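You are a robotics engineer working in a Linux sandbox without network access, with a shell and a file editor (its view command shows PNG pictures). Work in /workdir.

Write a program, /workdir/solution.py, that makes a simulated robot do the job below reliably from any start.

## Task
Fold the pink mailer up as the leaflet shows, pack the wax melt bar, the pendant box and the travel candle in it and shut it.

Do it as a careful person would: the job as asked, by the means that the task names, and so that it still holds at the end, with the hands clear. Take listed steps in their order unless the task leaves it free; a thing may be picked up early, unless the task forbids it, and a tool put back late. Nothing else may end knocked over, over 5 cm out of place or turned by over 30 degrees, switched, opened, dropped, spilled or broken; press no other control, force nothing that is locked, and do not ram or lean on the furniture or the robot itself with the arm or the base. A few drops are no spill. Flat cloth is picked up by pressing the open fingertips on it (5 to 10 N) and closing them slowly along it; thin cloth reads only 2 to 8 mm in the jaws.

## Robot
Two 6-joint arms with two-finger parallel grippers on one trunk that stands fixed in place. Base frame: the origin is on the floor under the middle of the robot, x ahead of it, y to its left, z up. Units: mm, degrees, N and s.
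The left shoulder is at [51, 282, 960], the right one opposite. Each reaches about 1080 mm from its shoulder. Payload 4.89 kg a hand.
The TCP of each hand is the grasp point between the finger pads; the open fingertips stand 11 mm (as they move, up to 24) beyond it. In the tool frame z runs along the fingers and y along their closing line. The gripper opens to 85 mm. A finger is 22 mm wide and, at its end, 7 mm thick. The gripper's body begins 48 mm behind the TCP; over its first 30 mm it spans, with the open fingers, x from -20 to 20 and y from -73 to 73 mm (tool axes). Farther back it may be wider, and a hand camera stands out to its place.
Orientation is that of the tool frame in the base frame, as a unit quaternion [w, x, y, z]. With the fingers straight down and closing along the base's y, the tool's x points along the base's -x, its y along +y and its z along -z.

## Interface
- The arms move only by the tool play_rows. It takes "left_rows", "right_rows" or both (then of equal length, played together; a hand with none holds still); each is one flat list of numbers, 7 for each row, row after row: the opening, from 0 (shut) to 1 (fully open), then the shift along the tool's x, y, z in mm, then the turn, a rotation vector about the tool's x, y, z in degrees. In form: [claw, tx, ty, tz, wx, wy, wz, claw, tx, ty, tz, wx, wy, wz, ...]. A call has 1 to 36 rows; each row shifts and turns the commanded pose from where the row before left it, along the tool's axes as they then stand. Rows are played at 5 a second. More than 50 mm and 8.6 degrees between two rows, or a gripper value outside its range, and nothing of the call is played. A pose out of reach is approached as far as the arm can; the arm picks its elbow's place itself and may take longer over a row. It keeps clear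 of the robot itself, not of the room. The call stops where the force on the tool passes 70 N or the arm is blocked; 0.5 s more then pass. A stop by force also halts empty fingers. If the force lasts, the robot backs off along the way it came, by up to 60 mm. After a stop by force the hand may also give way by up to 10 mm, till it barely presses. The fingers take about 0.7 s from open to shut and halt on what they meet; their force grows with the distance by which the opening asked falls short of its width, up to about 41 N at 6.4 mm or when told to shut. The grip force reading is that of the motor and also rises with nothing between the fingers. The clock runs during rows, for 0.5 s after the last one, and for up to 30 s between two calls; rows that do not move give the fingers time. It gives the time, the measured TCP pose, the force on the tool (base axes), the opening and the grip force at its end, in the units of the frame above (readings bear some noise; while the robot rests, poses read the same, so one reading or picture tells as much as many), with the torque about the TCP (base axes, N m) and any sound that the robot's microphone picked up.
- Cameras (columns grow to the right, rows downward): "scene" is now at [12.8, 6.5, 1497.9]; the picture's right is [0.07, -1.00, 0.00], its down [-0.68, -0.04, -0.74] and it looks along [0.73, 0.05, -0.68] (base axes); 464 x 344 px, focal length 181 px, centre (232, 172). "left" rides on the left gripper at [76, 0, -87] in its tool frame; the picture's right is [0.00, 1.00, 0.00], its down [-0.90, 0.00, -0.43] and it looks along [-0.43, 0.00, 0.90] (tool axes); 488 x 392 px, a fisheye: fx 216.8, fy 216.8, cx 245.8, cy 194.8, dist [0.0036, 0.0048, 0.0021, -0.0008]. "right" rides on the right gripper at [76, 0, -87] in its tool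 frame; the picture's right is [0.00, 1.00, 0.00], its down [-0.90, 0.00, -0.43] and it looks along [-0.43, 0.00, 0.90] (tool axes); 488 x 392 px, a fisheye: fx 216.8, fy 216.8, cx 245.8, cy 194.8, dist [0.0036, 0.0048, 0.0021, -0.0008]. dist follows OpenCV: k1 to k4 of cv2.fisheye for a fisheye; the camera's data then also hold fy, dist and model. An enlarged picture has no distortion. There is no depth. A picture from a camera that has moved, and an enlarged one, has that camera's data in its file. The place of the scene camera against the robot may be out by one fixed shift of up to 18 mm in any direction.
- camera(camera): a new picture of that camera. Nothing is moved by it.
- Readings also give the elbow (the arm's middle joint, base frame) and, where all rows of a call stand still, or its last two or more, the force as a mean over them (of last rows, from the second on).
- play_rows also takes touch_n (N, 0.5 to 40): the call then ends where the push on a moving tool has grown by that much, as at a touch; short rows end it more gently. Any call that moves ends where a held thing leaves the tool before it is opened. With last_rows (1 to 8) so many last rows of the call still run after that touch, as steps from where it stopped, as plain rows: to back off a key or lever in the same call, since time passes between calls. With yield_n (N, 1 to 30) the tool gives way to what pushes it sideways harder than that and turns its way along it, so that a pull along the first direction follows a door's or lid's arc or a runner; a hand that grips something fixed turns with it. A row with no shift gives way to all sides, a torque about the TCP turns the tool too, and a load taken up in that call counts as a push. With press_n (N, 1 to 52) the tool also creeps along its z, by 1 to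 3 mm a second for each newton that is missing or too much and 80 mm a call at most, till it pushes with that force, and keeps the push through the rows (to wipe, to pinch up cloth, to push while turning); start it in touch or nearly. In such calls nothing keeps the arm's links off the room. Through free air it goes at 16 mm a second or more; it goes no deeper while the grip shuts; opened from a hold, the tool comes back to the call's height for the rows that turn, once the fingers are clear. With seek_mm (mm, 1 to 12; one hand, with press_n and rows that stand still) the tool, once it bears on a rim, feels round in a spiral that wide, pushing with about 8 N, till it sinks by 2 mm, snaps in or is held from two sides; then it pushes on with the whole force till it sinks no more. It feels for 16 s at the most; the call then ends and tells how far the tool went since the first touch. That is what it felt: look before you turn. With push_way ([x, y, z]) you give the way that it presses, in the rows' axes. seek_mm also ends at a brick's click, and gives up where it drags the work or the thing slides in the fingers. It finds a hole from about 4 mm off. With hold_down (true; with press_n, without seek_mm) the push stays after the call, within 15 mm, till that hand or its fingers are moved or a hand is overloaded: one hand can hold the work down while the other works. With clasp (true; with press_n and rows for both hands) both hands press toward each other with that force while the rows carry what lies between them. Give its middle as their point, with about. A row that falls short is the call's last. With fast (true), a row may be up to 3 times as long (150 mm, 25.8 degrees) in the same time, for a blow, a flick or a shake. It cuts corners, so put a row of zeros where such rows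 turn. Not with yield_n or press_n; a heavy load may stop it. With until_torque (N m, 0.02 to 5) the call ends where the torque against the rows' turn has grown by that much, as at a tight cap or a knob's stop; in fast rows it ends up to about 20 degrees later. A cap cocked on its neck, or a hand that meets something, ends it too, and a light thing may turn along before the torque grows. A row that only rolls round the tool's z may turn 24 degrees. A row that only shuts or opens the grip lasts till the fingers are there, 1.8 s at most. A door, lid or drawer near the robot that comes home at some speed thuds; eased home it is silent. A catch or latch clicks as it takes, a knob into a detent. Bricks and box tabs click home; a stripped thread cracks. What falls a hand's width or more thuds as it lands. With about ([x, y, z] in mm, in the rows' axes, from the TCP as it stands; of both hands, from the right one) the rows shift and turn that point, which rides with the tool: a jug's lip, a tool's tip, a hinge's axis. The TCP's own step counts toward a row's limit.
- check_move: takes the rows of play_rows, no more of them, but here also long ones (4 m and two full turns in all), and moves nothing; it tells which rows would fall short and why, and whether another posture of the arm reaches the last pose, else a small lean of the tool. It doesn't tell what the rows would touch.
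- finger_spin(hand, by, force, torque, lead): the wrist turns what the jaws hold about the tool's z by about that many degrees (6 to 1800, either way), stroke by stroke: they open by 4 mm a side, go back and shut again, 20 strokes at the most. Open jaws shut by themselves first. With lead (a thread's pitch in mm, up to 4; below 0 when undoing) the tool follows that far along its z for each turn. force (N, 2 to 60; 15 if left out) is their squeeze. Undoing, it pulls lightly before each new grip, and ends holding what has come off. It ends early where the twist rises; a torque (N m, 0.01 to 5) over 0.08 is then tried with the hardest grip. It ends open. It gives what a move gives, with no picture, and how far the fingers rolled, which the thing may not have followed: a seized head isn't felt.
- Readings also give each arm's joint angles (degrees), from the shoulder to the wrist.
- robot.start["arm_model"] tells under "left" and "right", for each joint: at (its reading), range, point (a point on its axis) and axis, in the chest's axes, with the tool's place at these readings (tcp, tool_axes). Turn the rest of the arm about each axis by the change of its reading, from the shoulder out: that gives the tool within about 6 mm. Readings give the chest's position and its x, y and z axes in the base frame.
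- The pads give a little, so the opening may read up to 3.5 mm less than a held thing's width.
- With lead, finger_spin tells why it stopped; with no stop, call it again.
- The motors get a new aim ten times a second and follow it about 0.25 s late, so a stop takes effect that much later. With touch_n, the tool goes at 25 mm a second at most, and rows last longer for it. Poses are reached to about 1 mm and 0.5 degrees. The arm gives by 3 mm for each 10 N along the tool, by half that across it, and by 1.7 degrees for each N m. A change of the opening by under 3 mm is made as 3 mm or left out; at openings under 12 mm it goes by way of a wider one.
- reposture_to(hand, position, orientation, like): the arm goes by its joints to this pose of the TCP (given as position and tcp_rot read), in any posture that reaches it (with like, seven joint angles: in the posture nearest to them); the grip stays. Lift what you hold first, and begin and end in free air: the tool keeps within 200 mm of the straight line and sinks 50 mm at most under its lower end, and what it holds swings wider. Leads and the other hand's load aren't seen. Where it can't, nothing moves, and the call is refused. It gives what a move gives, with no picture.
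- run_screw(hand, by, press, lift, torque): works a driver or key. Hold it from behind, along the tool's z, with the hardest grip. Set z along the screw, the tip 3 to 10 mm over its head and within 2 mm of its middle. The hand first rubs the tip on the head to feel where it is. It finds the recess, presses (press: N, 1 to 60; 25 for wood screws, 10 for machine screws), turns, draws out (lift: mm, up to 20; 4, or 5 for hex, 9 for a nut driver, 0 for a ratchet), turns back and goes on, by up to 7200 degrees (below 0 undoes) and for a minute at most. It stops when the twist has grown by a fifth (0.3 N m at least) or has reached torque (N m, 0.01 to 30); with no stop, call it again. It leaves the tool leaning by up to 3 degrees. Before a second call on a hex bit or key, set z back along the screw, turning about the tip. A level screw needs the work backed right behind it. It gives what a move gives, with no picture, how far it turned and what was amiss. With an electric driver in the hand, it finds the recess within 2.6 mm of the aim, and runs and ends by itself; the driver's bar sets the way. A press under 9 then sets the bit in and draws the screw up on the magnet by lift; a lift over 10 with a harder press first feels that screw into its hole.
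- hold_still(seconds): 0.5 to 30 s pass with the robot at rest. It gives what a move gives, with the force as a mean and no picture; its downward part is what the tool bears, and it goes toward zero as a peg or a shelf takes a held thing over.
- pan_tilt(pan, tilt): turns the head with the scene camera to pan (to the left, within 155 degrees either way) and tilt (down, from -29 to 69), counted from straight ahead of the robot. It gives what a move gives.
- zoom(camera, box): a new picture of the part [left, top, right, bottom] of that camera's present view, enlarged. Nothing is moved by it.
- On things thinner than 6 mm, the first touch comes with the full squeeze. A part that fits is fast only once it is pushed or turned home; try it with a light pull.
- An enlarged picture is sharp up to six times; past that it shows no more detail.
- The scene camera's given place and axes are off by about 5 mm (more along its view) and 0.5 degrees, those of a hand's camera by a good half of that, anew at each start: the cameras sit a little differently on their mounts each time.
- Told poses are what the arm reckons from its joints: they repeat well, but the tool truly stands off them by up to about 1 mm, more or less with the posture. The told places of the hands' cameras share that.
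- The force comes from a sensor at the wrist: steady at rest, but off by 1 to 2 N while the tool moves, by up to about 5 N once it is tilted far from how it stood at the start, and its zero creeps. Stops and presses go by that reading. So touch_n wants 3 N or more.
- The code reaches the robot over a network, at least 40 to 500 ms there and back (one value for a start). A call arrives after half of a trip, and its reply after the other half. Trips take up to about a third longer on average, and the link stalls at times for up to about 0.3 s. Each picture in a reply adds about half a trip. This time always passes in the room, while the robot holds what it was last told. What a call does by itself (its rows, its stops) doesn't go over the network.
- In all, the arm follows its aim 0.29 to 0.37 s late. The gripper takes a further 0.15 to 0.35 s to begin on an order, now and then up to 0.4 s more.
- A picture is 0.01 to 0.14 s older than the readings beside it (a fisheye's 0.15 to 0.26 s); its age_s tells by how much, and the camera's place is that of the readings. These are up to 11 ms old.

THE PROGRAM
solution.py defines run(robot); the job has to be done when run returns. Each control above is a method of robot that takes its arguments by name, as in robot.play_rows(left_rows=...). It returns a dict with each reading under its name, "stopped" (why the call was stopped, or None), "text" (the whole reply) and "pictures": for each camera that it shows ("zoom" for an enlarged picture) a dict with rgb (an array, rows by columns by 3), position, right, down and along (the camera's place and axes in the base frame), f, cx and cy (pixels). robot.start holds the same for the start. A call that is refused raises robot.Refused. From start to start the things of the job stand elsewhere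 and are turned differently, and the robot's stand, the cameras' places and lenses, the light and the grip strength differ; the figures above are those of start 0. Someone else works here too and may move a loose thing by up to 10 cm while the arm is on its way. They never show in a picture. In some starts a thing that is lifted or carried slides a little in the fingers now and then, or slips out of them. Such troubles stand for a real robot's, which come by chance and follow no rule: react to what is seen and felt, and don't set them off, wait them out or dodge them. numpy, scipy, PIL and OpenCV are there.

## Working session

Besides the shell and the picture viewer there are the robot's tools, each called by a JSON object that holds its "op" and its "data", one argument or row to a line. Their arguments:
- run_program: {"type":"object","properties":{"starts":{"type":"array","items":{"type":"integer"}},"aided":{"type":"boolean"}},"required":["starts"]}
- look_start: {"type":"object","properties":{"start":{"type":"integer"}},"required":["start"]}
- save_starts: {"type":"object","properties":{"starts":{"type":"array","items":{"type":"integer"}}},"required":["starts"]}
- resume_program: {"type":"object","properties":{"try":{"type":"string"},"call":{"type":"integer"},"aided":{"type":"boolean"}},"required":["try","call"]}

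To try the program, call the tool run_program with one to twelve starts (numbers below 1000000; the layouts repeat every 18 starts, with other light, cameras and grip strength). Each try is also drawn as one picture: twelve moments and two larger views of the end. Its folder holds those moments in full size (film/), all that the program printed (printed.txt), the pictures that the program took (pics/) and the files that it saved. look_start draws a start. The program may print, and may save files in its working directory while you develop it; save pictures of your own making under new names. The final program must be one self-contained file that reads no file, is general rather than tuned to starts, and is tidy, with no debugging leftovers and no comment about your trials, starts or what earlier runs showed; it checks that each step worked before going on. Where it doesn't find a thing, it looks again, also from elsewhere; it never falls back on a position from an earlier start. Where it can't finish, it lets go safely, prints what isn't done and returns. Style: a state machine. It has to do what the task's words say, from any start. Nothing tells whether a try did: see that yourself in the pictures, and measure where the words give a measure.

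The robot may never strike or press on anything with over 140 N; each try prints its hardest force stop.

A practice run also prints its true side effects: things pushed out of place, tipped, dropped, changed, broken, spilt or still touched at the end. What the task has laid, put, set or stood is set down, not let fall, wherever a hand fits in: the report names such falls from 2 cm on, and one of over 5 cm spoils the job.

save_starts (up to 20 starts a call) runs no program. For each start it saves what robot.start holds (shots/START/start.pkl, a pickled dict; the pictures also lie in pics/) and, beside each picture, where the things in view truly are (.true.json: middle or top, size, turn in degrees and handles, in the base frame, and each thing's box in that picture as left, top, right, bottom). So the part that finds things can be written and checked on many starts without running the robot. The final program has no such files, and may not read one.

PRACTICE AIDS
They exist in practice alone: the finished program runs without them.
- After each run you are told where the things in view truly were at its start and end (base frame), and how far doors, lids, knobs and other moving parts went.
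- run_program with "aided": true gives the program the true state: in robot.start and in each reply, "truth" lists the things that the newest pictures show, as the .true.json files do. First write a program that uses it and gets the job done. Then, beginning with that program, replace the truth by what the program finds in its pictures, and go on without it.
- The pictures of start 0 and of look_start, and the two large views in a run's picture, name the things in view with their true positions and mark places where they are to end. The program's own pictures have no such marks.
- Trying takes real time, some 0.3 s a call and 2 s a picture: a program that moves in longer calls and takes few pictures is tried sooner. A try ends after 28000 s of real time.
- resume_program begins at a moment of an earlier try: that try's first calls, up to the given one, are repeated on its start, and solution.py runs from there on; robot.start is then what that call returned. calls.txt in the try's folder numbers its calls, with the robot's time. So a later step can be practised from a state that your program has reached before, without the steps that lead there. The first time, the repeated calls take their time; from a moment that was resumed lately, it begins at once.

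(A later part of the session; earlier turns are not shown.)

{"op": "run_program", "data": {
  "starts": [0],
  "aided": true
}}

```text
start 0: the program ran to its end; ended at 3 s after 6 calls; force stops 0; side effects: none; picture: runs/003_start0/film.png
truly, at the start (base frame, mm): pink mailer middle [772.0, 156.0, 741.0], turned -88.0 degrees; wax melt bar middle [1012.0, -197.0, 752.0], turned -73.0 degrees; pink mailer inside top [776.0, 156.0, 743.0], turned -88.0 degrees; pendant box middle [929.0, -217.0, 752.0], turned -80.0 degrees; travel candle middle [847.0, -237.0, 752.0], turned -70.0 degrees; pink mailer left front ear middle [681.0, 266.0, 741.0], turned to -0.0 degrees (shut 90.0, open 0.0); pink mailer front wall middle [685.0, 153.0, 741.0], turned to 0.0 degrees (shut 90.0, open 0.0); pink mailer left outer wall middle [767.0, 284.0, 741.0], turned to -0.0 degrees (shut 90.0, open 0.0); pink mailer left wall top middle [765.0, 321.0, 741.0], turned to 0.0 degrees (shut 90.0, open 0.0); pink mailer left inner wall middle [764.0, 358.0, 741.0], turned to 0.0 degrees (shut 90.0, open 0.0); pink mailer right front ear middle [691.0, 39.0, 741.0], turned to -0.0 degrees (shut 90.0, open 0.0); pink mailer left back ear middle [854.0, 274.0, 741.0], turned to 0.0 degrees (shut 90.0, open 0.0); pink mailer back wall middle [860.0, 160.0, 741.0], turned to -0.0 degrees (shut 90.0, open 0.0); pink mailer right outer wall middle [778.0, 29.0, 741.0], turned to -0.0 degrees (shut 90.0, open 0.0); pink mailer right wall top middle [779.0, -8.0, 741.0], turned to 0.0 degrees (shut 90.0, open 0.0)
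truly, at the end (base frame, mm): pink mailer middle [772.0, 156.0, 741.0], turned -88.0 degrees; wax melt bar middle [1012.0, -197.0, 752.0], turned -73.0 degrees; pink mailer inside top [776.0, 156.0, 743.0], turned -88.0 degrees; pendant box middle [929.0, -217.0, 752.0], turned -80.0 degrees; travel candle middle [847.0, -237.0, 752.0], turned -70.0 degrees; pink mailer left front ear middle [681.0, 266.0, 741.0], turned to -0.0 degrees (shut 90.0, open 0.0); pink mailer front wall middle [685.0, 153.0, 741.0], turned to 0.0 degrees (shut 90.0, open 0.0); pink mailer left outer wall middle [767.0, 284.0, 741.0], turned to -0.0 degrees (shut 90.0, open 0.0); pink mailer left wall top middle [765.0, 321.0, 741.0], turned to 0.0 degrees (shut 90.0, open 0.0); pink mailer left inner wall middle [764.0, 358.0, 741.0], turned to 0.0 degrees (shut 90.0, open 0.0); pink mailer right front ear middle [691.0, 39.0, 741.0], turned to -0.0 degrees (shut 90.0, open 0.0); pink mailer left back ear middle [854.0, 274.0, 741.0], turned to 0.0 degrees (shut 90.0, open 0.0); pink mailer back wall middle [860.0, 160.0, 741.0], turned to -0.0 degrees (shut 90.0, open 0.0); pink mailer right outer wall middle [778.0, 29.0, 741.0], turned to -0.0 degrees (shut 90.0, open 0.0); pink mailer right wall top middle [779.0, -8.0, 741.0], turned to 0.0 degrees (shut 90.0, open 0.0)
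truly, parts that move: pink mailer left front ear turns from 90 (shut) to 0 (open) degrees: -0 at the start, -0 to -0 on the way, -0 at the end; pink mailer front wall turns from 90 (shut) to 0 (open) degrees: 0 at the start, 0 to 0 on the way, 0 at the end; pink mailer left outer wall turns from 90 (shut) to 0 (open) degrees: -0 at the start, -0 to -0 on the way, -0 at the end; pink mailer left wall top turns from 90 (shut) to 0 (open) degrees: 0 at the start, 0 to 0 on the way, 0 at the end; pink mailer left inner wall turns from 90 (shut) to 0 (open) degrees: 0 at the start, 0 to 0 on the way, 0 at the end; pink mailer right front ear turns from 90 (shut) to 0 (open) degrees: -0 at the start, -0 to -0 on the way, -0 at the end; pink mailer left back ear turns from 90 (shut) to 0 (open) degrees: 0 at the start, 0 to 0 on the way, 0 at the end; pink mailer back wall turns from 90 (shut) to 0 (open) degrees: -0 at the start, -0 to -0 on the way, -0 at the end
 -197.0, 752.0], 'size': [84.0, 43.0, 16.0], 'yaw': -73.0, 'tilt': 0, 'foot_top_z': [744.0, 760.0]}, {'name': 'pink mailer inside', 'top': [776.0, 156.0, 743.0], 'size': [142.0, 81.0], 'yaw': -88.0}, {'name': 'pendant box', 'centre': [929.0, -217.0, 752.0], 'size': [68.0, 46.0, 16.0], 'yaw': -80.0, 'tilt': 0, 'foot_top_z': [744.0, 760.0]}, {'name': 'travel candle', 'centre': [847.0, -237.0, 752.0], 'size': [51.0, 51.0, 17.0], 'yaw': -70.0, 'tilt': 0, 'foot_top_z': [744.0, 761.0]}, {'name': 'pink mailer left front ear', 'centre': [681.0, 266.0, 741.0], 'handles': [[684.0, 285.0, 741.0]], 'moves': 'turns', 'axis': [1.0, 0.04, 0.0], 'pivot': [680.0, 242.0, 741.0], 'now': -0.0, 'shut_open': [90.0, 0.0]}, {'name': 'pink mailer front wall', 'centre': [685.0, 153.0, 741.0], 'moves': 'turns', 'axis': [-0.04, 1.0, 0.0], 'pivot':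 [718.0, 154.0, 741.0], 'now': 0.0, 'shut_open': [90.0, 0.0]}, {'name': 'pink mailer left outer wall', 'centre': [767.0, 284.0, 741.0], 'moves': 'turns', 'axis': [1.0, 0.04, 0.0], 'pivot': [768.0, 250.0, 741.0], 'now': -0.0, 'shut_open': [90.0, 0.0]}, {'name': 'pink mailer left wall top', 'centre': [765.0, 321.0, 741.0], 'moves': 'turns', 'axis': [1.0, 0.04, 0.0], 'pivot': [765.0, 317.0, 741.0], 'now': 0.0, 'shut_open': [90.0, 0.0]}, {'name': 'pink mailer left inner wall', 'centre': [764.0, 358.0, 741.0], 'handles': [[763.0, 383.0, 741.0]], 'moves': 'turns', 'axis': [1.0, 0.04, 0.0], 'pivot': [765.0, 324.0, 741.0], 'now': 0.0, 'shut_open': [90.0, 0.0]}, {'name': 'pink mailer right front ear', 'centre': [691.0, 39.0, 741.0], 'handles': [[695.0, 21.0, 741.0]], 'moves': 'turns', 'axis': [-1.0, -0.04, 0.0], 'pivot': [687.0, 63.0, 741.0], 'now': -0.0, 'shut_open': [90.0, 0.0]}, {'name': 'pink mailer left back ear', 'centre': [854.0, 274.0, 741.0], 'handles': [[849.0, 292.0, 741.0]], 'moves': 'turns', 'axis': [1.0, 0.04, 0.0], 'pivot': [857.0, 250.0, 741.0], 'now': 0.0, 'shut_open': [90.0, 0.0]}, {'name': 'pink mailer back wall', 'centre': [860.0, 160.0, 741.0], 'moves': 'turns', 'axis': [0.04, -1.0, 0.0], 'pivot': [826.0, 159.0, 741.0], 'now': -0.0, 'shut_open': [90.0, 0.0]}, {'name': 'pink mailer right outer wall', 'centre': [778.0, 29.0, 741.0], 'moves': 'turns', 'axis': [-1.0, -0.04, 0.0], 'pivot': [776.0, 63.0, 741.0], 'now': -0.0, 'shut_open': [90.0, 0.0]}, {'name': 'pink mailer right wall top', 'centre': [779.0, -8.0, 741.0], 'moves': 'turns', 'axis': [-1.0, -0.04, 0.0], 'pivot': [779.0, -5.0, 741.0], 'now': 0.0, 'shut_open': [90.0, 0.0]}]
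```

```bash
cd /workdir; ls -R runs/003_start0; cat runs/003_start0/calls.txt; cut -c1-1500 runs/003_start0/printed.txt | sed -n 2,30p
```

```text
runs/003_start0:
blank.png
calls.txt
film
film.png
leaf.png
leaf0.png
leaf1.png
leaf2.png
leaf3.png
pics
printed.txt
solution.py

runs/003_start0/film:
00_0s.png
01_0s.png
02_0s.png
03_0s.png
04_0s.png
05_0s.png
06_3s.png
07_3s.png
08_3s.png
09_3s.png
10_3s.png
11_3s.png

runs/003_start0/pics:
000_left.json
000_left.png
000_right.json
000_right.png
000_scene.json
000_scene.png
001_zoom.json
001_zoom.png
002_zoom.json
002_zoom.png
003_zoom.json
003_zoom.png
004_zoom.json
004_zoom.png
005_zoom.json
005_zoom.png
006_zoom.json
006_zoom.png
1 0.2 s zoom
2 0.6 s zoom
3 1.0 s zoom
4 1.5 s zoom
5 1.9 s zoom
6 2.3 s zoom
{'position': array([  12.8,    6.5, 1497.9]), 'right': array([ 0.0659, -0.9978,  0.    ]), 'down': array([-0.6753, -0.0446, -0.7362]), 'along': array([ 0.7346,  0.0485, -0.6767]), 'f': 1133.6, 'cx': 307.1, 'cy': 481.6, 'age_s': 0.025} (344, 464, 3)
4.89 times; it has an f, cx and cy of its own
[{'name': 'pink mailer', 'centre': [772.0, 156.0, 741.0], 'size': [186.0, 108.0, 3.0], 'yaw': -88.0, 'tilt': 0, 'foot_top_z': [740.0, 743.0]}, {'name': 'wax melt bar', 'centre': [1012.0, -197.0, 752.0], 'size': [84.0, 43.0, 16.0], 'yaw': -73.0, 'tilt': 0, 'foot_top_z': [744.0, 760.0]}, {'name': 'pink mailer inside', 'top': [776.0, 156.0, 743.0], 'size': [142.0, 81.0], 'yaw': -88.0}, {'name': 'pendant box', 'centre': [929.0, -217.0, 752.0], 'size': [68.0, 46.0, 16.0], 'yaw': -80.0, 'tilt': 0, 'foot_top_z': [744.0, 760.0]}, {'name': 'travel candle', 'centre': [847.0, -237.0, 752.0], 'size': [51.0, 51.0, 17.0], 'yaw': -70.0, 'tilt': 0, 'foot_top_z': [744.0, 761.0]}, {'name': 'pink mailer left front ear', 'centre': [681.0, 266.0, 741.0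], 'handles': [[684.0, 285.0, 741.0]], 'moves': 'turns', 'axis': [1.0, 0.04, 0.0], 'pivot': [680.0, 242.0, 741.0], 'now': -0.0, 'shut_open': [90.0, 0.0]}, {'name': 'pink mailer front wall', 'centre': [685.0, 153.0, 741.0], 'moves': 'turns', 'axis': [-0.04, 1.0, 0.0], 'pivot': [718.0, 154.0, 741.0], 'now': 0.0, 'shut_open': [90.0, 0.0]}, {'name': 'pink mailer left outer wall', 'centre': [767.0, 284.0, 741.0], 'moves': 'turns', 'axis': [1.0, 0.04, 0.0], 'pivot': [768.0, 250.0, 741.0], 'now': -0.0, 'shut_open': [90.0, 0.0]}, {'name': 'pink mailer left wall top', 'centre': [765.0, 321.0, 741.0], 'moves': 'turns', 'axis': [1.0, 0.04, 0.0], 'pivot': [765.0, 317.0, 741.0], 'now': 0.0, 'shut_open': [90.0, 0.0]}, {'name': 'pink mailer left inner wall', 'cent
```

View /workdir/runs/003_start0/film.png

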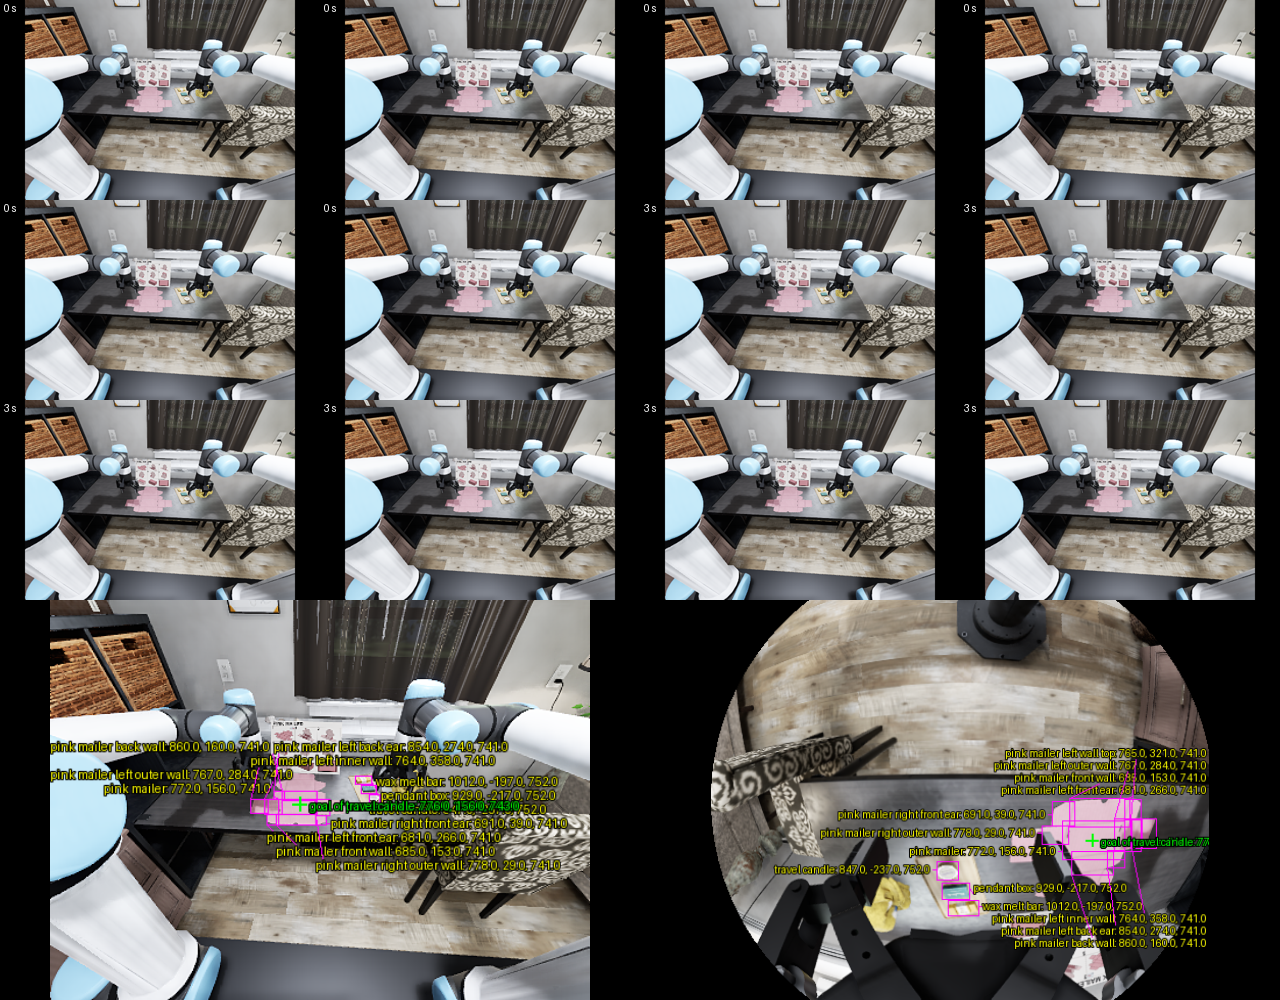

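```bash
cd /workdir; python3 -c "
import cv2,numpy as np
r=lambda n:cv2.resize(cv2.imread('runs/003_start0/'+n+'.png'),None,fx=2,fy=2,interpolation=cv2.INTER_CUBIC)
cv2.imwrite('view/a.png',np.hstack([r('leaf'),r('blank')]))
"
```

```text
(no output)
```

View /workdir/view/a.png

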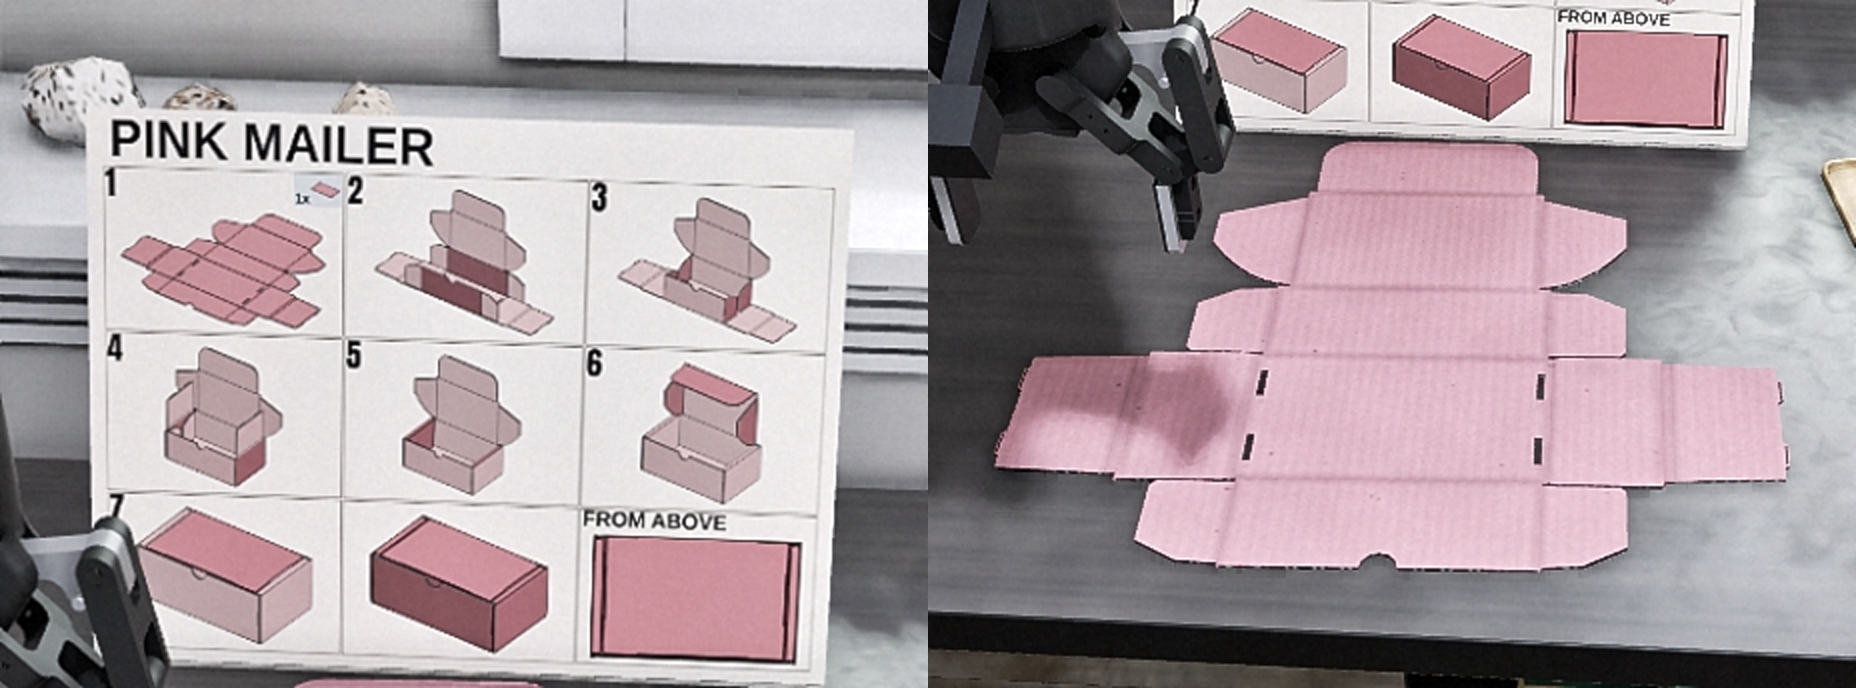

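```bash
cd /workdir
cat > dev/lib.py <<'E'
import numpy as np, cv2, time
from scipy.spatial.transform import Rotation as Rot
def q2R(q): return Rot.from_quat([q[1],q[2],q[3],q[0]]).as_matrix()
def R2q(R):
    q=Rot.from_matrix(R).as_quat(); return [float(q[3]),float(q[0]),float(q[1]),float(q[2])]
def rot(ax,deg):
    ax=np.array(ax,float); return Rot.from_rotvec(ax/np.linalg.norm(ax)*np.radians(deg)).as_matrix()
def unit(v): v=np.array(v,float); return v/np.linalg.norm(v)
def frame(z,x=None,y=None):
    z=unit(z)
    if x is not None:
        x=np.array(x,float); x=unit(x-z*(x@z)); y=np.cross(z,x)
    else:
        y=np.array(y,float); y=unit(y-z*(y@z)); x=np.cross(y,z)
    return np.column_stack([x,y,z])
DOWN=frame([0,0,-1],x=[-1,0,0])
np.set_printoptions(precision=1,suppress=True,linewidth=200)
class Bot:
    def __init__(s,robot):
        s.r=robot; s.last=robot.start; s.cmd={}; s.g={}; s.n=0
        for h in('left','right'):
            s.sync(h); s.g[h]=min(1,s.last[h+'_finger_gap']/85)
            if s.g[h]<0.03: s.g[h]=0
    def pose(s,h): return np.array(s.last[h+'_position'],float),q2R(s.last[h+'_tcp_rot'])
    def sync(s,h): s.cmd[h]=s.pose(h)
    def F(s,h): return np.array(s.last[h+'_contact_force'])
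    def take(s,r):
        s.n+=1
        s.last={**s.last,**r}; return r
    def play(s,paths,**kw):
        """paths: hand -> list of (p,R,g), one for each row"""
        n=max(len(v) for v in paths.values())
        for a in range(0,n,36):
            args={}
            for h,P in paths.items():
                P=list(P)+[P[-1]]*(n-len(P)); p0,R0=s.cmd[h]; rows=[]
                for p,R,g in P[a:a+36]:
                    rows+= [float(g)]+list(map(float,R0.T@(p-p0)))+list(map(float,np.degrees(Rot.from_matrix(R0.T@R).as_rotvec())))
                    p0,R0=p,R
                args[h+'_rows']=rows; s.cmd[h]=(p0,R0); s.g[h]=g
            r=s.take(s.r.play_rows(**args,**kw))
            if r['stopped'] or kw:
                for h in paths: s.sync(h)
            if r['stopped']:
                print('  stopped:',r['stopped'][:200]); break
        return r
    def seg(s,a,b,v=40,w=8):
        (p0,R0,g0),(p1,R1,g1)=a,b
        rv=Rot.from_matrix(R0.T@R1).as_rotvec()
        n=max(1,int(np.ceil(max(np.linalg.norm(p1-p0)/v,np.degrees(np.linalg.norm(rv))/w)-1e-6)))
        return [(p0+(p1-p0)*k/n,R0@Rot.from_rotvec(rv*k/n).as_matrix(),g1) for k in range(1,n+1)]
    def path(s,h,wps,v=40,w=8):
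        cur=(*s.cmd[h],s.g[h]); out=[]
        for wp in wps:
            wp=list(wp)+[None]*(3-len(wp))
            nx=(np.array(wp[0],float) if wp[0] is not None else cur[0],wp[1] if wp[1] is not None else cur[1],wp[2] if wp[2] is not None else cur[2])
            out+=s.seg(cur,nx,v,w); cur=nx
        return out
    def go(s,h,*wps,v=40,w=8,**kw): return s.play({h:s.path(h,wps,v,w)},**kw)
    def both(s,l,r,v=40,w=8,**kw): return s.play({'left':s.path('left',l,v,w),'right':s.path('right',r,v,w)},**kw)
    def pic(s,cam,name=None):
        r=s.take(s.r.camera(camera=cam)); p=r['pictures'][cam]
        if name: cv2.imwrite(name+'.png',p['rgb'][:,:,::-1])
        return p
    def zoom(s,cam,box,name=None):
        r=s.take(s.r.zoom(camera=cam,box=[float(x) for x in box])); p=r['pictures']['zoom']
        if name: cv2.imwrite(name+'.png',p['rgb'][:,:,::-1])
        return p
    def truth(s): return {t['name'].replace('pink mailer ',''):t for t in s.last.get('truth',[])}
    def st(s,h):
        p,R=s.pose(h); return f"{h[0]} p{p} e{p-s.cmd[h][0]} F{s.F(h)} gap {s.last[h+'_finger_gap']}"
def project(cam,P):
    d=np.asarray(P,float)-np.asarray(cam['position']); x=d@np.asarray(cam['right']); y=d@np.asarray(cam['down']); z=d@np.asarray(cam['along'])
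    if cam.get('model')=='fisheye':
        r=np.hypot(x,y)+1e-9; t=np.arctan2(r,z); k=cam['dist']; td=t*(1+k[0]*t**2+k[1]*t**4+k[2]*t**6+k[3]*t**8)
        return np.stack([cam['cx']+cam['f']*td*x/r,cam['cy']+cam['fy']*td*y/r],-1)
    return np.stack([cam['cx']+cam['f']*x/z,cam['cy']+cam['f']*y/z],-1)
E
cat > dev/kin.py <<'E'
import numpy as np,pickle
from scipy.spatial.transform import Rotation as Rot
from scipy.optimize import least_squares
S=pickle.load(open('/workdir/shots/0/start.pkl','rb')); M=S['arm_model']; IDX=[0,1,3,4,5,6]
def fk(h,q,pts=False):
    m=M[h]; R=np.eye(3); t=np.zeros(3); P=[]
    for k,i in enumerate(IDX):
        a=np.array(m['axis'][i]); a/=np.linalg.norm(a); c=np.array(m['point'][i])
        P.append(R@c+t+[0,0,960])
        Ri=Rot.from_rotvec(a*np.radians(q[k]-m['at'][i])).as_matrix()
        t=t+R@(c-Ri@c); R=R@Ri
    p=R@np.array(m['tcp'])+t+[0,0,960]; Rt=R@np.array(m['tool_axes']).T
    return (p,Rt,P) if pts else (p,Rt)
def ik(h,p,R,q0=None):
    m=M[h]; lo=[m['range'][i][0] for i in IDX]; hi=[m['range'][i][1] for i in IDX]
    if q0 is None: q0=[m['at'][i] for i in IDX]
    def f(q):
        a,B=fk(h,q); return np.r_[a-p,200*Rot.from_matrix(B@R.T).as_rotvec()]
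    r=least_squares(f,np.clip(q0,np.array(lo)+.01,np.array(hi)-.01),bounds=(lo,hi),max_nfev=60); return r.x,np.linalg.norm(r.fun)
E
cat > solution.py <<'E'
import sys; sys.path.insert(0,'/workdir/dev')
from lib import *
def run(robot):
    b=Bot(robot)
    t=time.time()
    r=b.go('left',([780,160,930],DOWN@rot([0,1,0],25.5),0))
    print(r['text']); print(r['pictures'].keys(),time.time()-t); print(b.st('left'))
    p=b.pic('left','top'); print(list(b.truth()))
    for n,t in b.truth().items():
        if 'lid' in n or 'flap' in n or 'tuck' in n: print(t)
    b.go('left',([900,160,900],DOWN@rot([0,1,0],10),0))
    p=b.pic('left','top2'); print(list(b.truth()))
    for n,t in b.truth().items():
        if 'lid' in n or 'flap' in n or 'tuck' in n: print(t)
    b.go('left',([600,0,1000],DOWN,0))
    b.go('right',([600,-200,1000],frame([0,1,0],x=[0,0,1]),0))
    p=b.pic('right','g1')
    b.go('left',([600,0,1000],DOWN@rot([0,0,1],90),0))
    p=b.pic('right','g2')
    print(b.st('left'),b.st('right'))
E
```

```text
(no output)
```

{"op": "run_program", "data": {
  "starts": [0],
  "aided": true
}}

```text
start 0: the program ran to its end; ended at 16 s after 9 calls; force stops 0; side effects: none; picture: runs/004_start0/film.png
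truly, at the start (base frame, mm): pink mailer middle [772.0, 156.0, 741.0], turned -88.0 degrees; wax melt bar middle [1012.0, -197.0, 752.0], turned -73.0 degrees; pink mailer inside top [776.0, 156.0, 743.0], turned -88.0 degrees; pendant box middle [929.0, -217.0, 752.0], turned -80.0 degrees; travel candle middle [847.0, -237.0, 752.0], turned -70.0 degrees; pink mailer left front ear middle [681.0, 266.0, 741.0], turned to -0.0 degrees (shut 90.0, open 0.0); pink mailer front wall middle [685.0, 153.0, 741.0], turned to 0.0 degrees (shut 90.0, open 0.0); pink mailer left outer wall middle [767.0, 284.0, 741.0], turned to -0.0 degrees (shut 90.0, open 0.0); pink mailer left wall top middle [765.0, 321.0, 741.0], turned to 0.0 degrees (shut 90.0, open 0.0); pink mailer left inner wall middle [764.0, 358.0, 741.0], turned to 0.0 degrees (shut 90.0, open 0.0); pink mailer right front ear middle [691.0, 39.0, 741.0], turned to -0.0 degrees (shut 90.0, open 0.0); pink mailer left back ear middle [854.0, 274.0, 741.0], turned to 0.0 degrees (shut 90.0, open 0.0); pink mailer back wall middle [860.0, 160.0, 741.0], turned to -0.0 degrees (shut 90.0, open 0.0); pink mailer right outer wall middle [778.0, 29.0, 741.0], turned to -0.0 degrees (shut 90.0, open 0.0); pink mailer right wall top middle [779.0, -8.0, 741.0], turned to 0.0 degrees (shut 90.0, open 0.0)
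truly, at the end (base frame, mm): pink mailer middle [772.0, 156.0, 741.0], turned -88.0 degrees; wax melt bar middle [1012.0, -197.0, 752.0], turned -73.0 degrees; pink mailer inside top [776.0, 156.0, 743.0], turned -88.0 degrees; pendant box middle [929.0, -217.0, 752.0], turned -80.0 degrees; travel candle middle [847.0, -237.0, 752.0], turned -70.0 degrees; pink mailer right front ear middle [691.0, 39.0, 741.0], turned to -0.0 degrees (shut 90.0, open 0.0); pink mailer right inner wall middle [781.0, -45.0, 741.0], turned to 0.0 degrees (shut 90.0, open 0.0); pink mailer front wall middle [685.0, 153.0, 741.0], turned to 0.0 degrees (shut 90.0, open 0.0); pink mailer right wall top middle [779.0, -8.0, 741.0], turned to 0.0 degrees (shut 90.0, open 0.0); pink mailer right outer wall middle [778.0, 29.0, 741.0], turned to -0.0 degrees (shut 90.0, open 0.0); order tray middle [929.0, -217.0, 745.0], turned -76.0 degrees; pink mailer left front ear middle [681.0, 266.0, 741.0], turned to -0.0 degrees (shut 90.0, open 0.0); pink mailer right back ear middle [864.0, 46.0, 741.0], turned to 0.0 degrees (shut 90.0, open 0.0)
truly, parts that move: pink mailer left front ear turns from 90 (shut) to 0 (open) degrees: -0 at the start, -0 to -0 on the way, -0 at the end; pink mailer front wall turns from 90 (shut) to 0 (open) degrees: 0 at the start, 0 to 0 on the way, 0 at the end; pink mailer left outer wall turns from 90 (shut) to 0 (open) degrees: -0 at the start, -0 to -0 on the way, -0 at the end; pink mailer left wall top turns from 90 (shut) to 0 (open) degrees: 0 at the start, 0 to 0 on the way, 0 at the end; pink mailer left inner wall turns from 90 (shut) to 0 (open) degrees: 0 at the start, 0 to 0 on the way, 0 at the end; pink mailer right front ear turns from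 90 (shut) to 0 (open) degrees: -0 at the start, -0 to -0 on the way, -0 at the end; pink mailer left back ear turns from 90 (shut) to 0 (open) degrees: 0 at the start, 0 to 0 on the way, 0 at the end; pink mailer back wall turns from 90 (shut) to 0 (open) degrees: -0 at the start, -0 to -0 on the way, -0 at the end
001, 0.975, -0.001]
left_contact_force: [-0.7, -0.8, -0.3]
left_torque: [0.04, -0.08, -0.03]
left_finger_gap: 0.0
left_grip_force: 33.1
left_joint angles: [8.6, 61.2, 0.0, 24.9, 60.7, 86.3, 7.7]
left_elbow: [427.1, 357.1, 1165.1]
right_position: [522.9, -200.2, 1080.7]
right_tcp_rot: [0.001, -0.001, 1.0, 0.001]
right_contact_force: [-0.2, -0.7, 0.4]
right_torque: [0.1, -0.01, -0.01]
right_finger_gap: 85.1
right_grip_force: 0.0
right_joint angles: [10.2, 1.0, 0.0, 98.2, 99.3, 90.0, 10.2]
right_elbow: [66.0, -412.1, 1385.0]
left joints allow a turn about the tool's z of: [180.0, -160.0]
chest position: [0.0, -0.1, 960.1]
chest axes: [[1.0, -0.0001, 0.0001], [0.0001, 1.0, 0.0001], [-0.0001, -0.0001, 1.0]]
head pan, tilt: [3.8, 42.6]
dict_keys([]) 2.127753734588623
l p[779.5 159.7 930.3] e[-0.5 -0.3  0.3] F[-0.7 -0.8 -0.3] gap 0.0
['pink mailer', 'wax melt bar', 'inside', 'pendant box', 'travel candle', 'back wall', 'front wall', 'left outer wall', 'right outer wall', 'left back ear', 'right back ear', 'left front ear', 'right front ear', 'left wall top', 'lid', 'right wall top']
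{'name': 'pink mailer lid', 'centre': [947.0, 164.0, 741.0], 'moves': 'turns', 'axis': [0.04, -1.0, 0.0], 'pivot': [894.0, 161.0, 741.0], 'now': -0.0, 'shut_open': [90.0, 0.0]}
['pink mailer', 'wax melt bar', 'inside', 'pendant box', 'travel candle', 'back wall', 'lid', 'left back ear', 'right back ear', 'left lid wing', 'right lid wing', 'left outer wall', 'right outer wall', 'front wall', 'tuck flap', 'left wall top']
{'name': 'pink mailer lid', 'centre': [947.0, 164.0, 741.0], 'moves': 'turns', 'axis': [0.04, -1.0, 0.0], 'pivot': [894.0, 161.0, 741.0], 'now': -0.0, 'shut_open': [90.0, 0.0]}
{'name': 'pink mailer left lid wing', 'centre': [942.0, 271.0, 741.0], 'handles': [[951.0, 297.0, 741.0]], 'moves': 'turns', 'axis': [1.0, 0.04, 0.0], 'pivot': [941.0, 246.0, 741.0], 'now': 0.0, 'shut_open': [90.0, 0.0]}
{'name': 'pink mailer right lid wing', 'centre': [951.0, 57.0, 741.0], 'handles': [[962.0, 31.0, 741.0]], 'moves': 'turns', 'axis': [-1.0, -0.04, 0.0], 'pivot': [948.0, 82.0, 741.0], 'now': 0.0, 'shut_open': [90.0, 0.0]}
{'name': 'pink mailer tuck flap', 'centre': [1029.0, 167.0, 741.0], 'handles': [[1052.0, 168.0, 741.0]], 'moves': 'turns', 'axis': [0.04, -1.0, 0.0], 'pivot': [999.0, 166.0, 741.0], 'now': -0.0, 'shut_open': [90.0, 0.0]}
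l p[ 562.1    0.3 1043.2] e[-37.9   0.3  43.2] F[-0.1 -0.3 -0.2] gap 0.0 r p[ 599.7 -200.1  999.7] e[-0.3 -0.1 -0.3] F[ 1.6 -1.7  1.8] gap 0.0
```

```bash
cd /workdir; cat > dev/m.py <<'E'
import sys,cv2,numpy as np,glob
# m.py run scale cols name...
run=sorted(glob.glob(f'/workdir/runs/{sys.argv[1]}*'))[-1] if sys.argv[1]!='-' else sorted(glob.glob('/workdir/runs/*'))[-1]
sc=float(sys.argv[2]); cols=int(sys.argv[3]); fs=[]
for n in sys.argv[4:]: fs+=sorted(glob.glob(f'{run}/{n}.png'))
ims=[]
for f in fs:
    im=cv2.imread(f); im=cv2.resize(im,None,fx=sc,fy=sc,interpolation=cv2.INTER_CUBIC if sc>1 else cv2.INTER_AREA)
    cv2.putText(im,f.split('/')[-1][:-4],(4,16),0,0.55,(0,255,0),2); ims.append(im)
H=max(i.shape[0] for i in ims); W=max(i.shape[1] for i in ims); rows=(len(ims)+cols-1)//cols
out=np.zeros((rows*H,cols*W,3),np.uint8)
for k,i in enumerate(ims): out[k//cols*H:k//cols*H+i.shape[0],k%cols*W:k%cols*W+i.shape[1]]=i
cv2.imwrite('/workdir/view/a.png',out); print(run,len(ims),out.shape)
E
python3 dev/m.py - 1.6 2 top top2 g1 g2; cat runs/004*/calls.txt | cut -c1-200
```

```text
/workdir/runs/004_start0 4 (1254, 1562, 3)
1 2.2 s play_rows
2 2.5 s camera
3 4.3 s play_rows
4 4.7 s camera
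5 7.7 s play_rows
6 12.0 s play_rows
7 12.4 s camera
8 15.8 s play_rows
9 16.2 s camera
```

View /workdir/view/a.png

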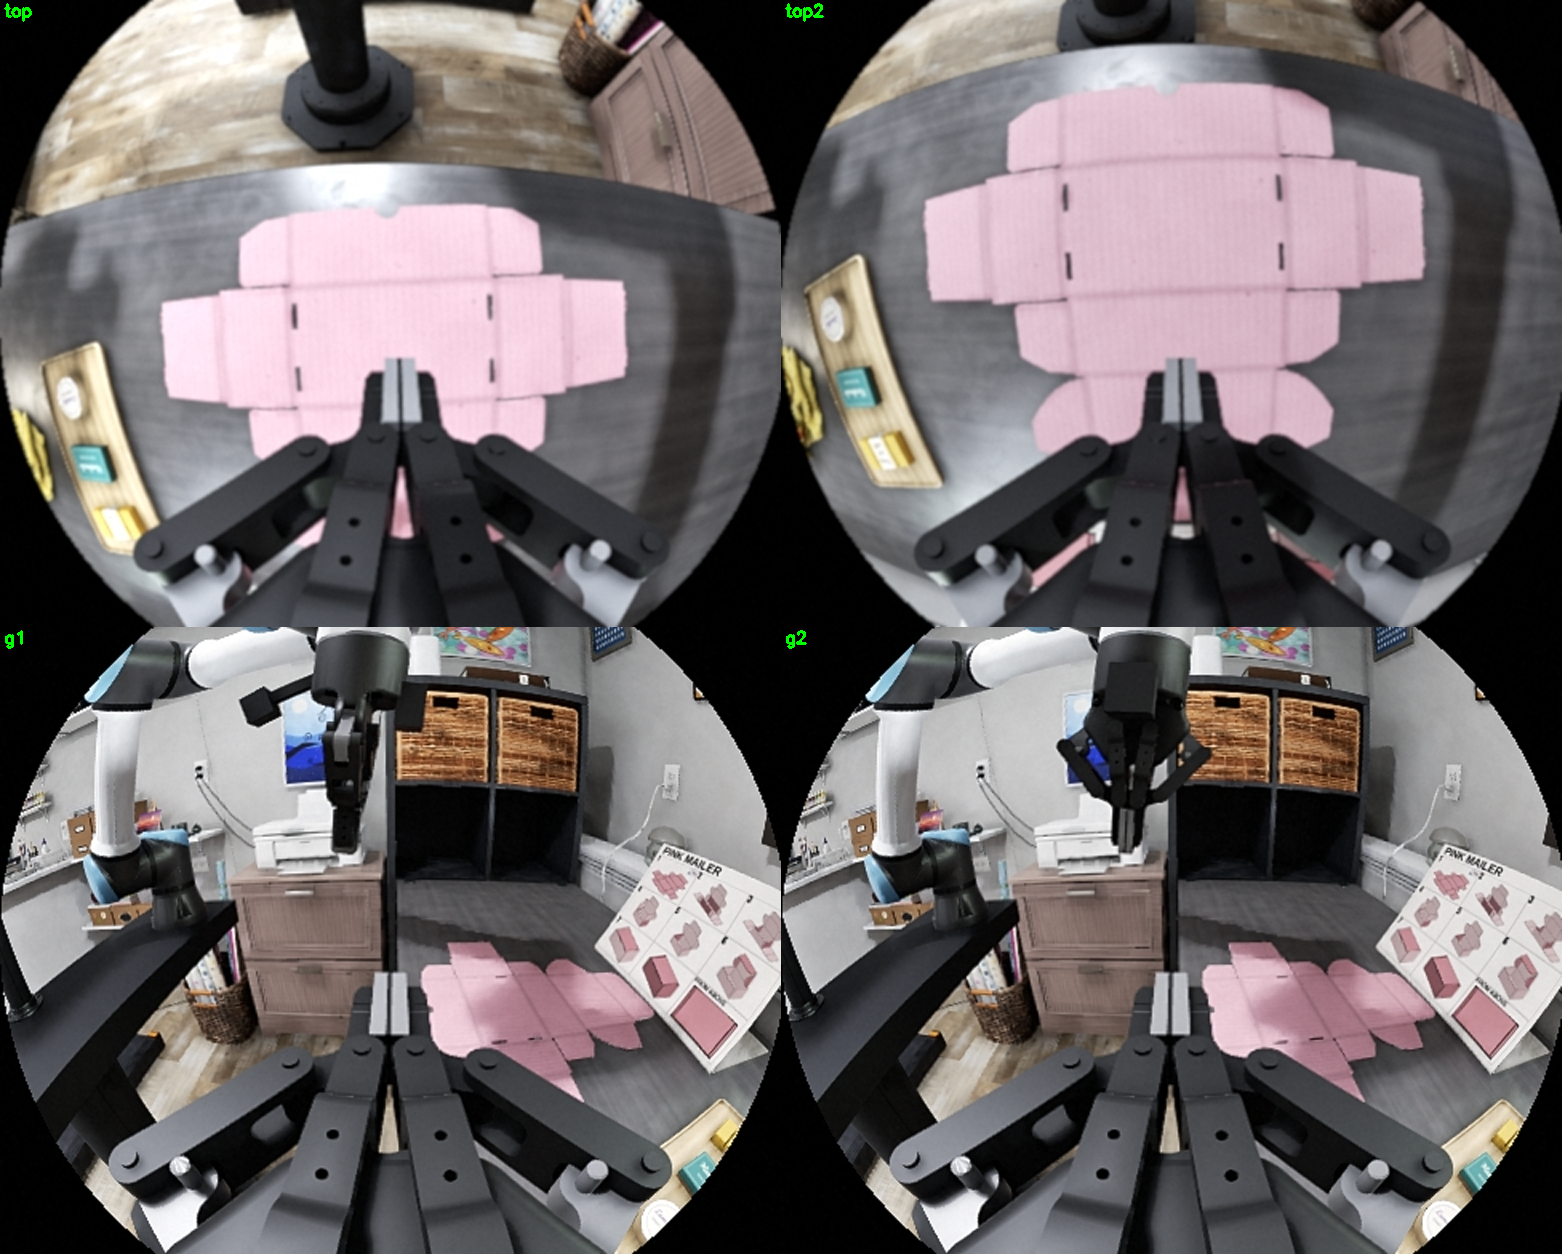

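```bash
cd /workdir; ls runs/004*/pics; cat runs/004*/pics/002*.json; echo; head -c 900 runs/004*/printed.txt; cat > dev/rect.py <<'E'
import sys; sys.path.insert(0,'/workdir/dev')
from lib import *; import json
def load(f):
    c=json.load(open(f+'.json')); c['rgb']=cv2.imread(f+'.png')[:,:,::-1]; return c
def rect(c,o,yaw,z=743,sc=2,u=(-150,320),v=(-270,270)):
    U,V=np.meshgrid(np.arange(u[1],u[0],-1/sc),np.arange(v[1],v[0],-1/sc),indexing='ij')
    cs,sn=np.cos(np.radians(yaw)),np.sin(np.radians(yaw))
    P=np.stack([o[0]+cs*U-sn*V,o[1]+sn*U+cs*V,U*0+z],-1); px=project(c,P).astype(np.float32)
    return cv2.remap(np.ascontiguousarray(c['rgb']),px[...,0]-.5,px[...,1]-.5,cv2.INTER_CUBIC)
E
python3 -c "
import sys; sys.path.insert(0,'dev')
from rect import *
import glob
a=rect(load(glob.glob('runs/004*/pics/002_left.png')[0][:-4]),[772,156.4],2.3)
cv2.imwrite('view/a.png',a[:,:,::-1])
"
```

```text
000_left.json
000_left.png
000_right.json
000_right.png
000_scene.json
000_scene.png
002_left.json
002_left.png
004_left.json
004_left.png
008_right.json
008_right.png
011_right.json
011_right.png
{"position": [748.4, 159.6, 1041.4], "right": [0.0005, 1.0, -0.0013], "down": [1.0, -0.0005, -0.0025], "along": [-0.0025, -0.0013, -1.0], "f": 216.8, "cx": 245.8, "cy": 194.8, "fy": 216.8, "dist": [0.0036, 0.0048, 0.0021, -0.0008], "model": "fisheye", "age_s": 0.208}
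clock: 2.2
left_position: [779.5, 159.7, 930.3]
left_tcp_rot: [-0.222, 0.001, 0.975, -0.001]
left_contact_force: [-0.7, -0.8, -0.3]
left_torque: [0.04, -0.08, -0.03]
left_finger_gap: 0.0
left_grip_force: 33.1
left_joint angles: [8.6, 61.2, 0.0, 24.9, 60.7, 86.3, 7.7]
left_elbow: [427.1, 357.1, 1165.1]
right_position: [522.9, -200.2, 1080.7]
right_tcp_rot: [0.001, -0.001, 1.0, 0.001]
right_contact_force: [-0.2, -0.7, 0.4]
right_torque: [0.1, -0.01, -0.01]
right_finger_gap: 85.1
right_grip_force: 0.0
right_joint angles: [10.2, 1.0, 0.0, 98.2, 99.3, 90.0, 10.2]
right_elbow: [66.0, -412.1, 1385.0]
left joints allow a turn about the tool's z of: [180.0, -160.0]
chest position: [0.0, -0.1, 960.1]
chest axes: [[1.0, -0.0001, 0.0001], [0.0001, 1.0, 0.0001], [-0.0001, -0.0001, 1.0]]
head pan, tilt: [3.8, 42.6]
dict_keys([]) 2.127753734588623
l p[779.5 159.7 930.3] e[-0.5 -0.3  0.3] F[-0.7 -0.8 -0
```

View /workdir/view/a.png

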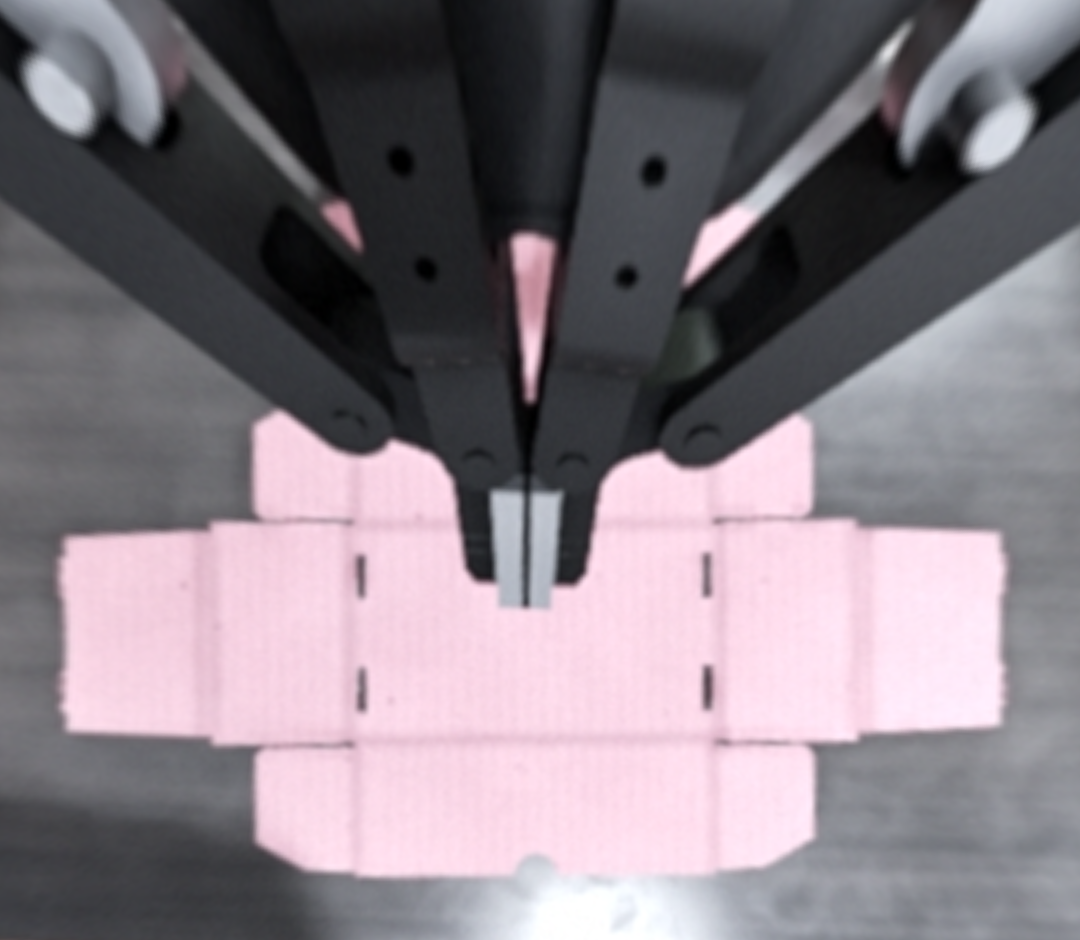

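```bash
cd /workdir; cat runs/004*/pics/004*.json; python3 -c "
import sys; sys.path.insert(0,'dev')
from rect import *
import glob
a=rect(load(glob.glob('runs/003*/pics/006_zoom.png')[0][:-4]),[772,156.4],2.3,sc=2.5,u=(-200,330),v=(-260,260)).copy()
for u in range(-200,330,20):
    y=int((330-u)*2.5); cv2.line(a,(0,y),(1300,y),(0,255,0) if u%100==0 else (120,160,120),1); cv2.putText(a,str(u),(0,y),0,0.4,(255,255,0),1)
for v in range(-260,260,20):
    x=int((260-v)*2.5); cv2.line(a,(x,0),(x,1400),(0,255,0) if v%100==0 else (120,160,120),1); cv2.putText(a,str(v),(x,1300),0,0.4,(255,255,0),1)
cv2.imwrite('view/a.png',a[:,:,::-1])
"
```

```text
{"position": [800.4, 159.5, 1016.1], "right": [0.0003, 1.0, -0.0001], "down": [0.9862, -0.0002, 0.1656], "along": [0.1656, -0.0002, -0.9862], "f": 216.8, "cx": 245.8, "cy": 194.8, "fy": 216.8, "dist": [0.0036, 0.0048, 0.0021, -0.0008], "model": "fisheye", "age_s": 0.198}
```

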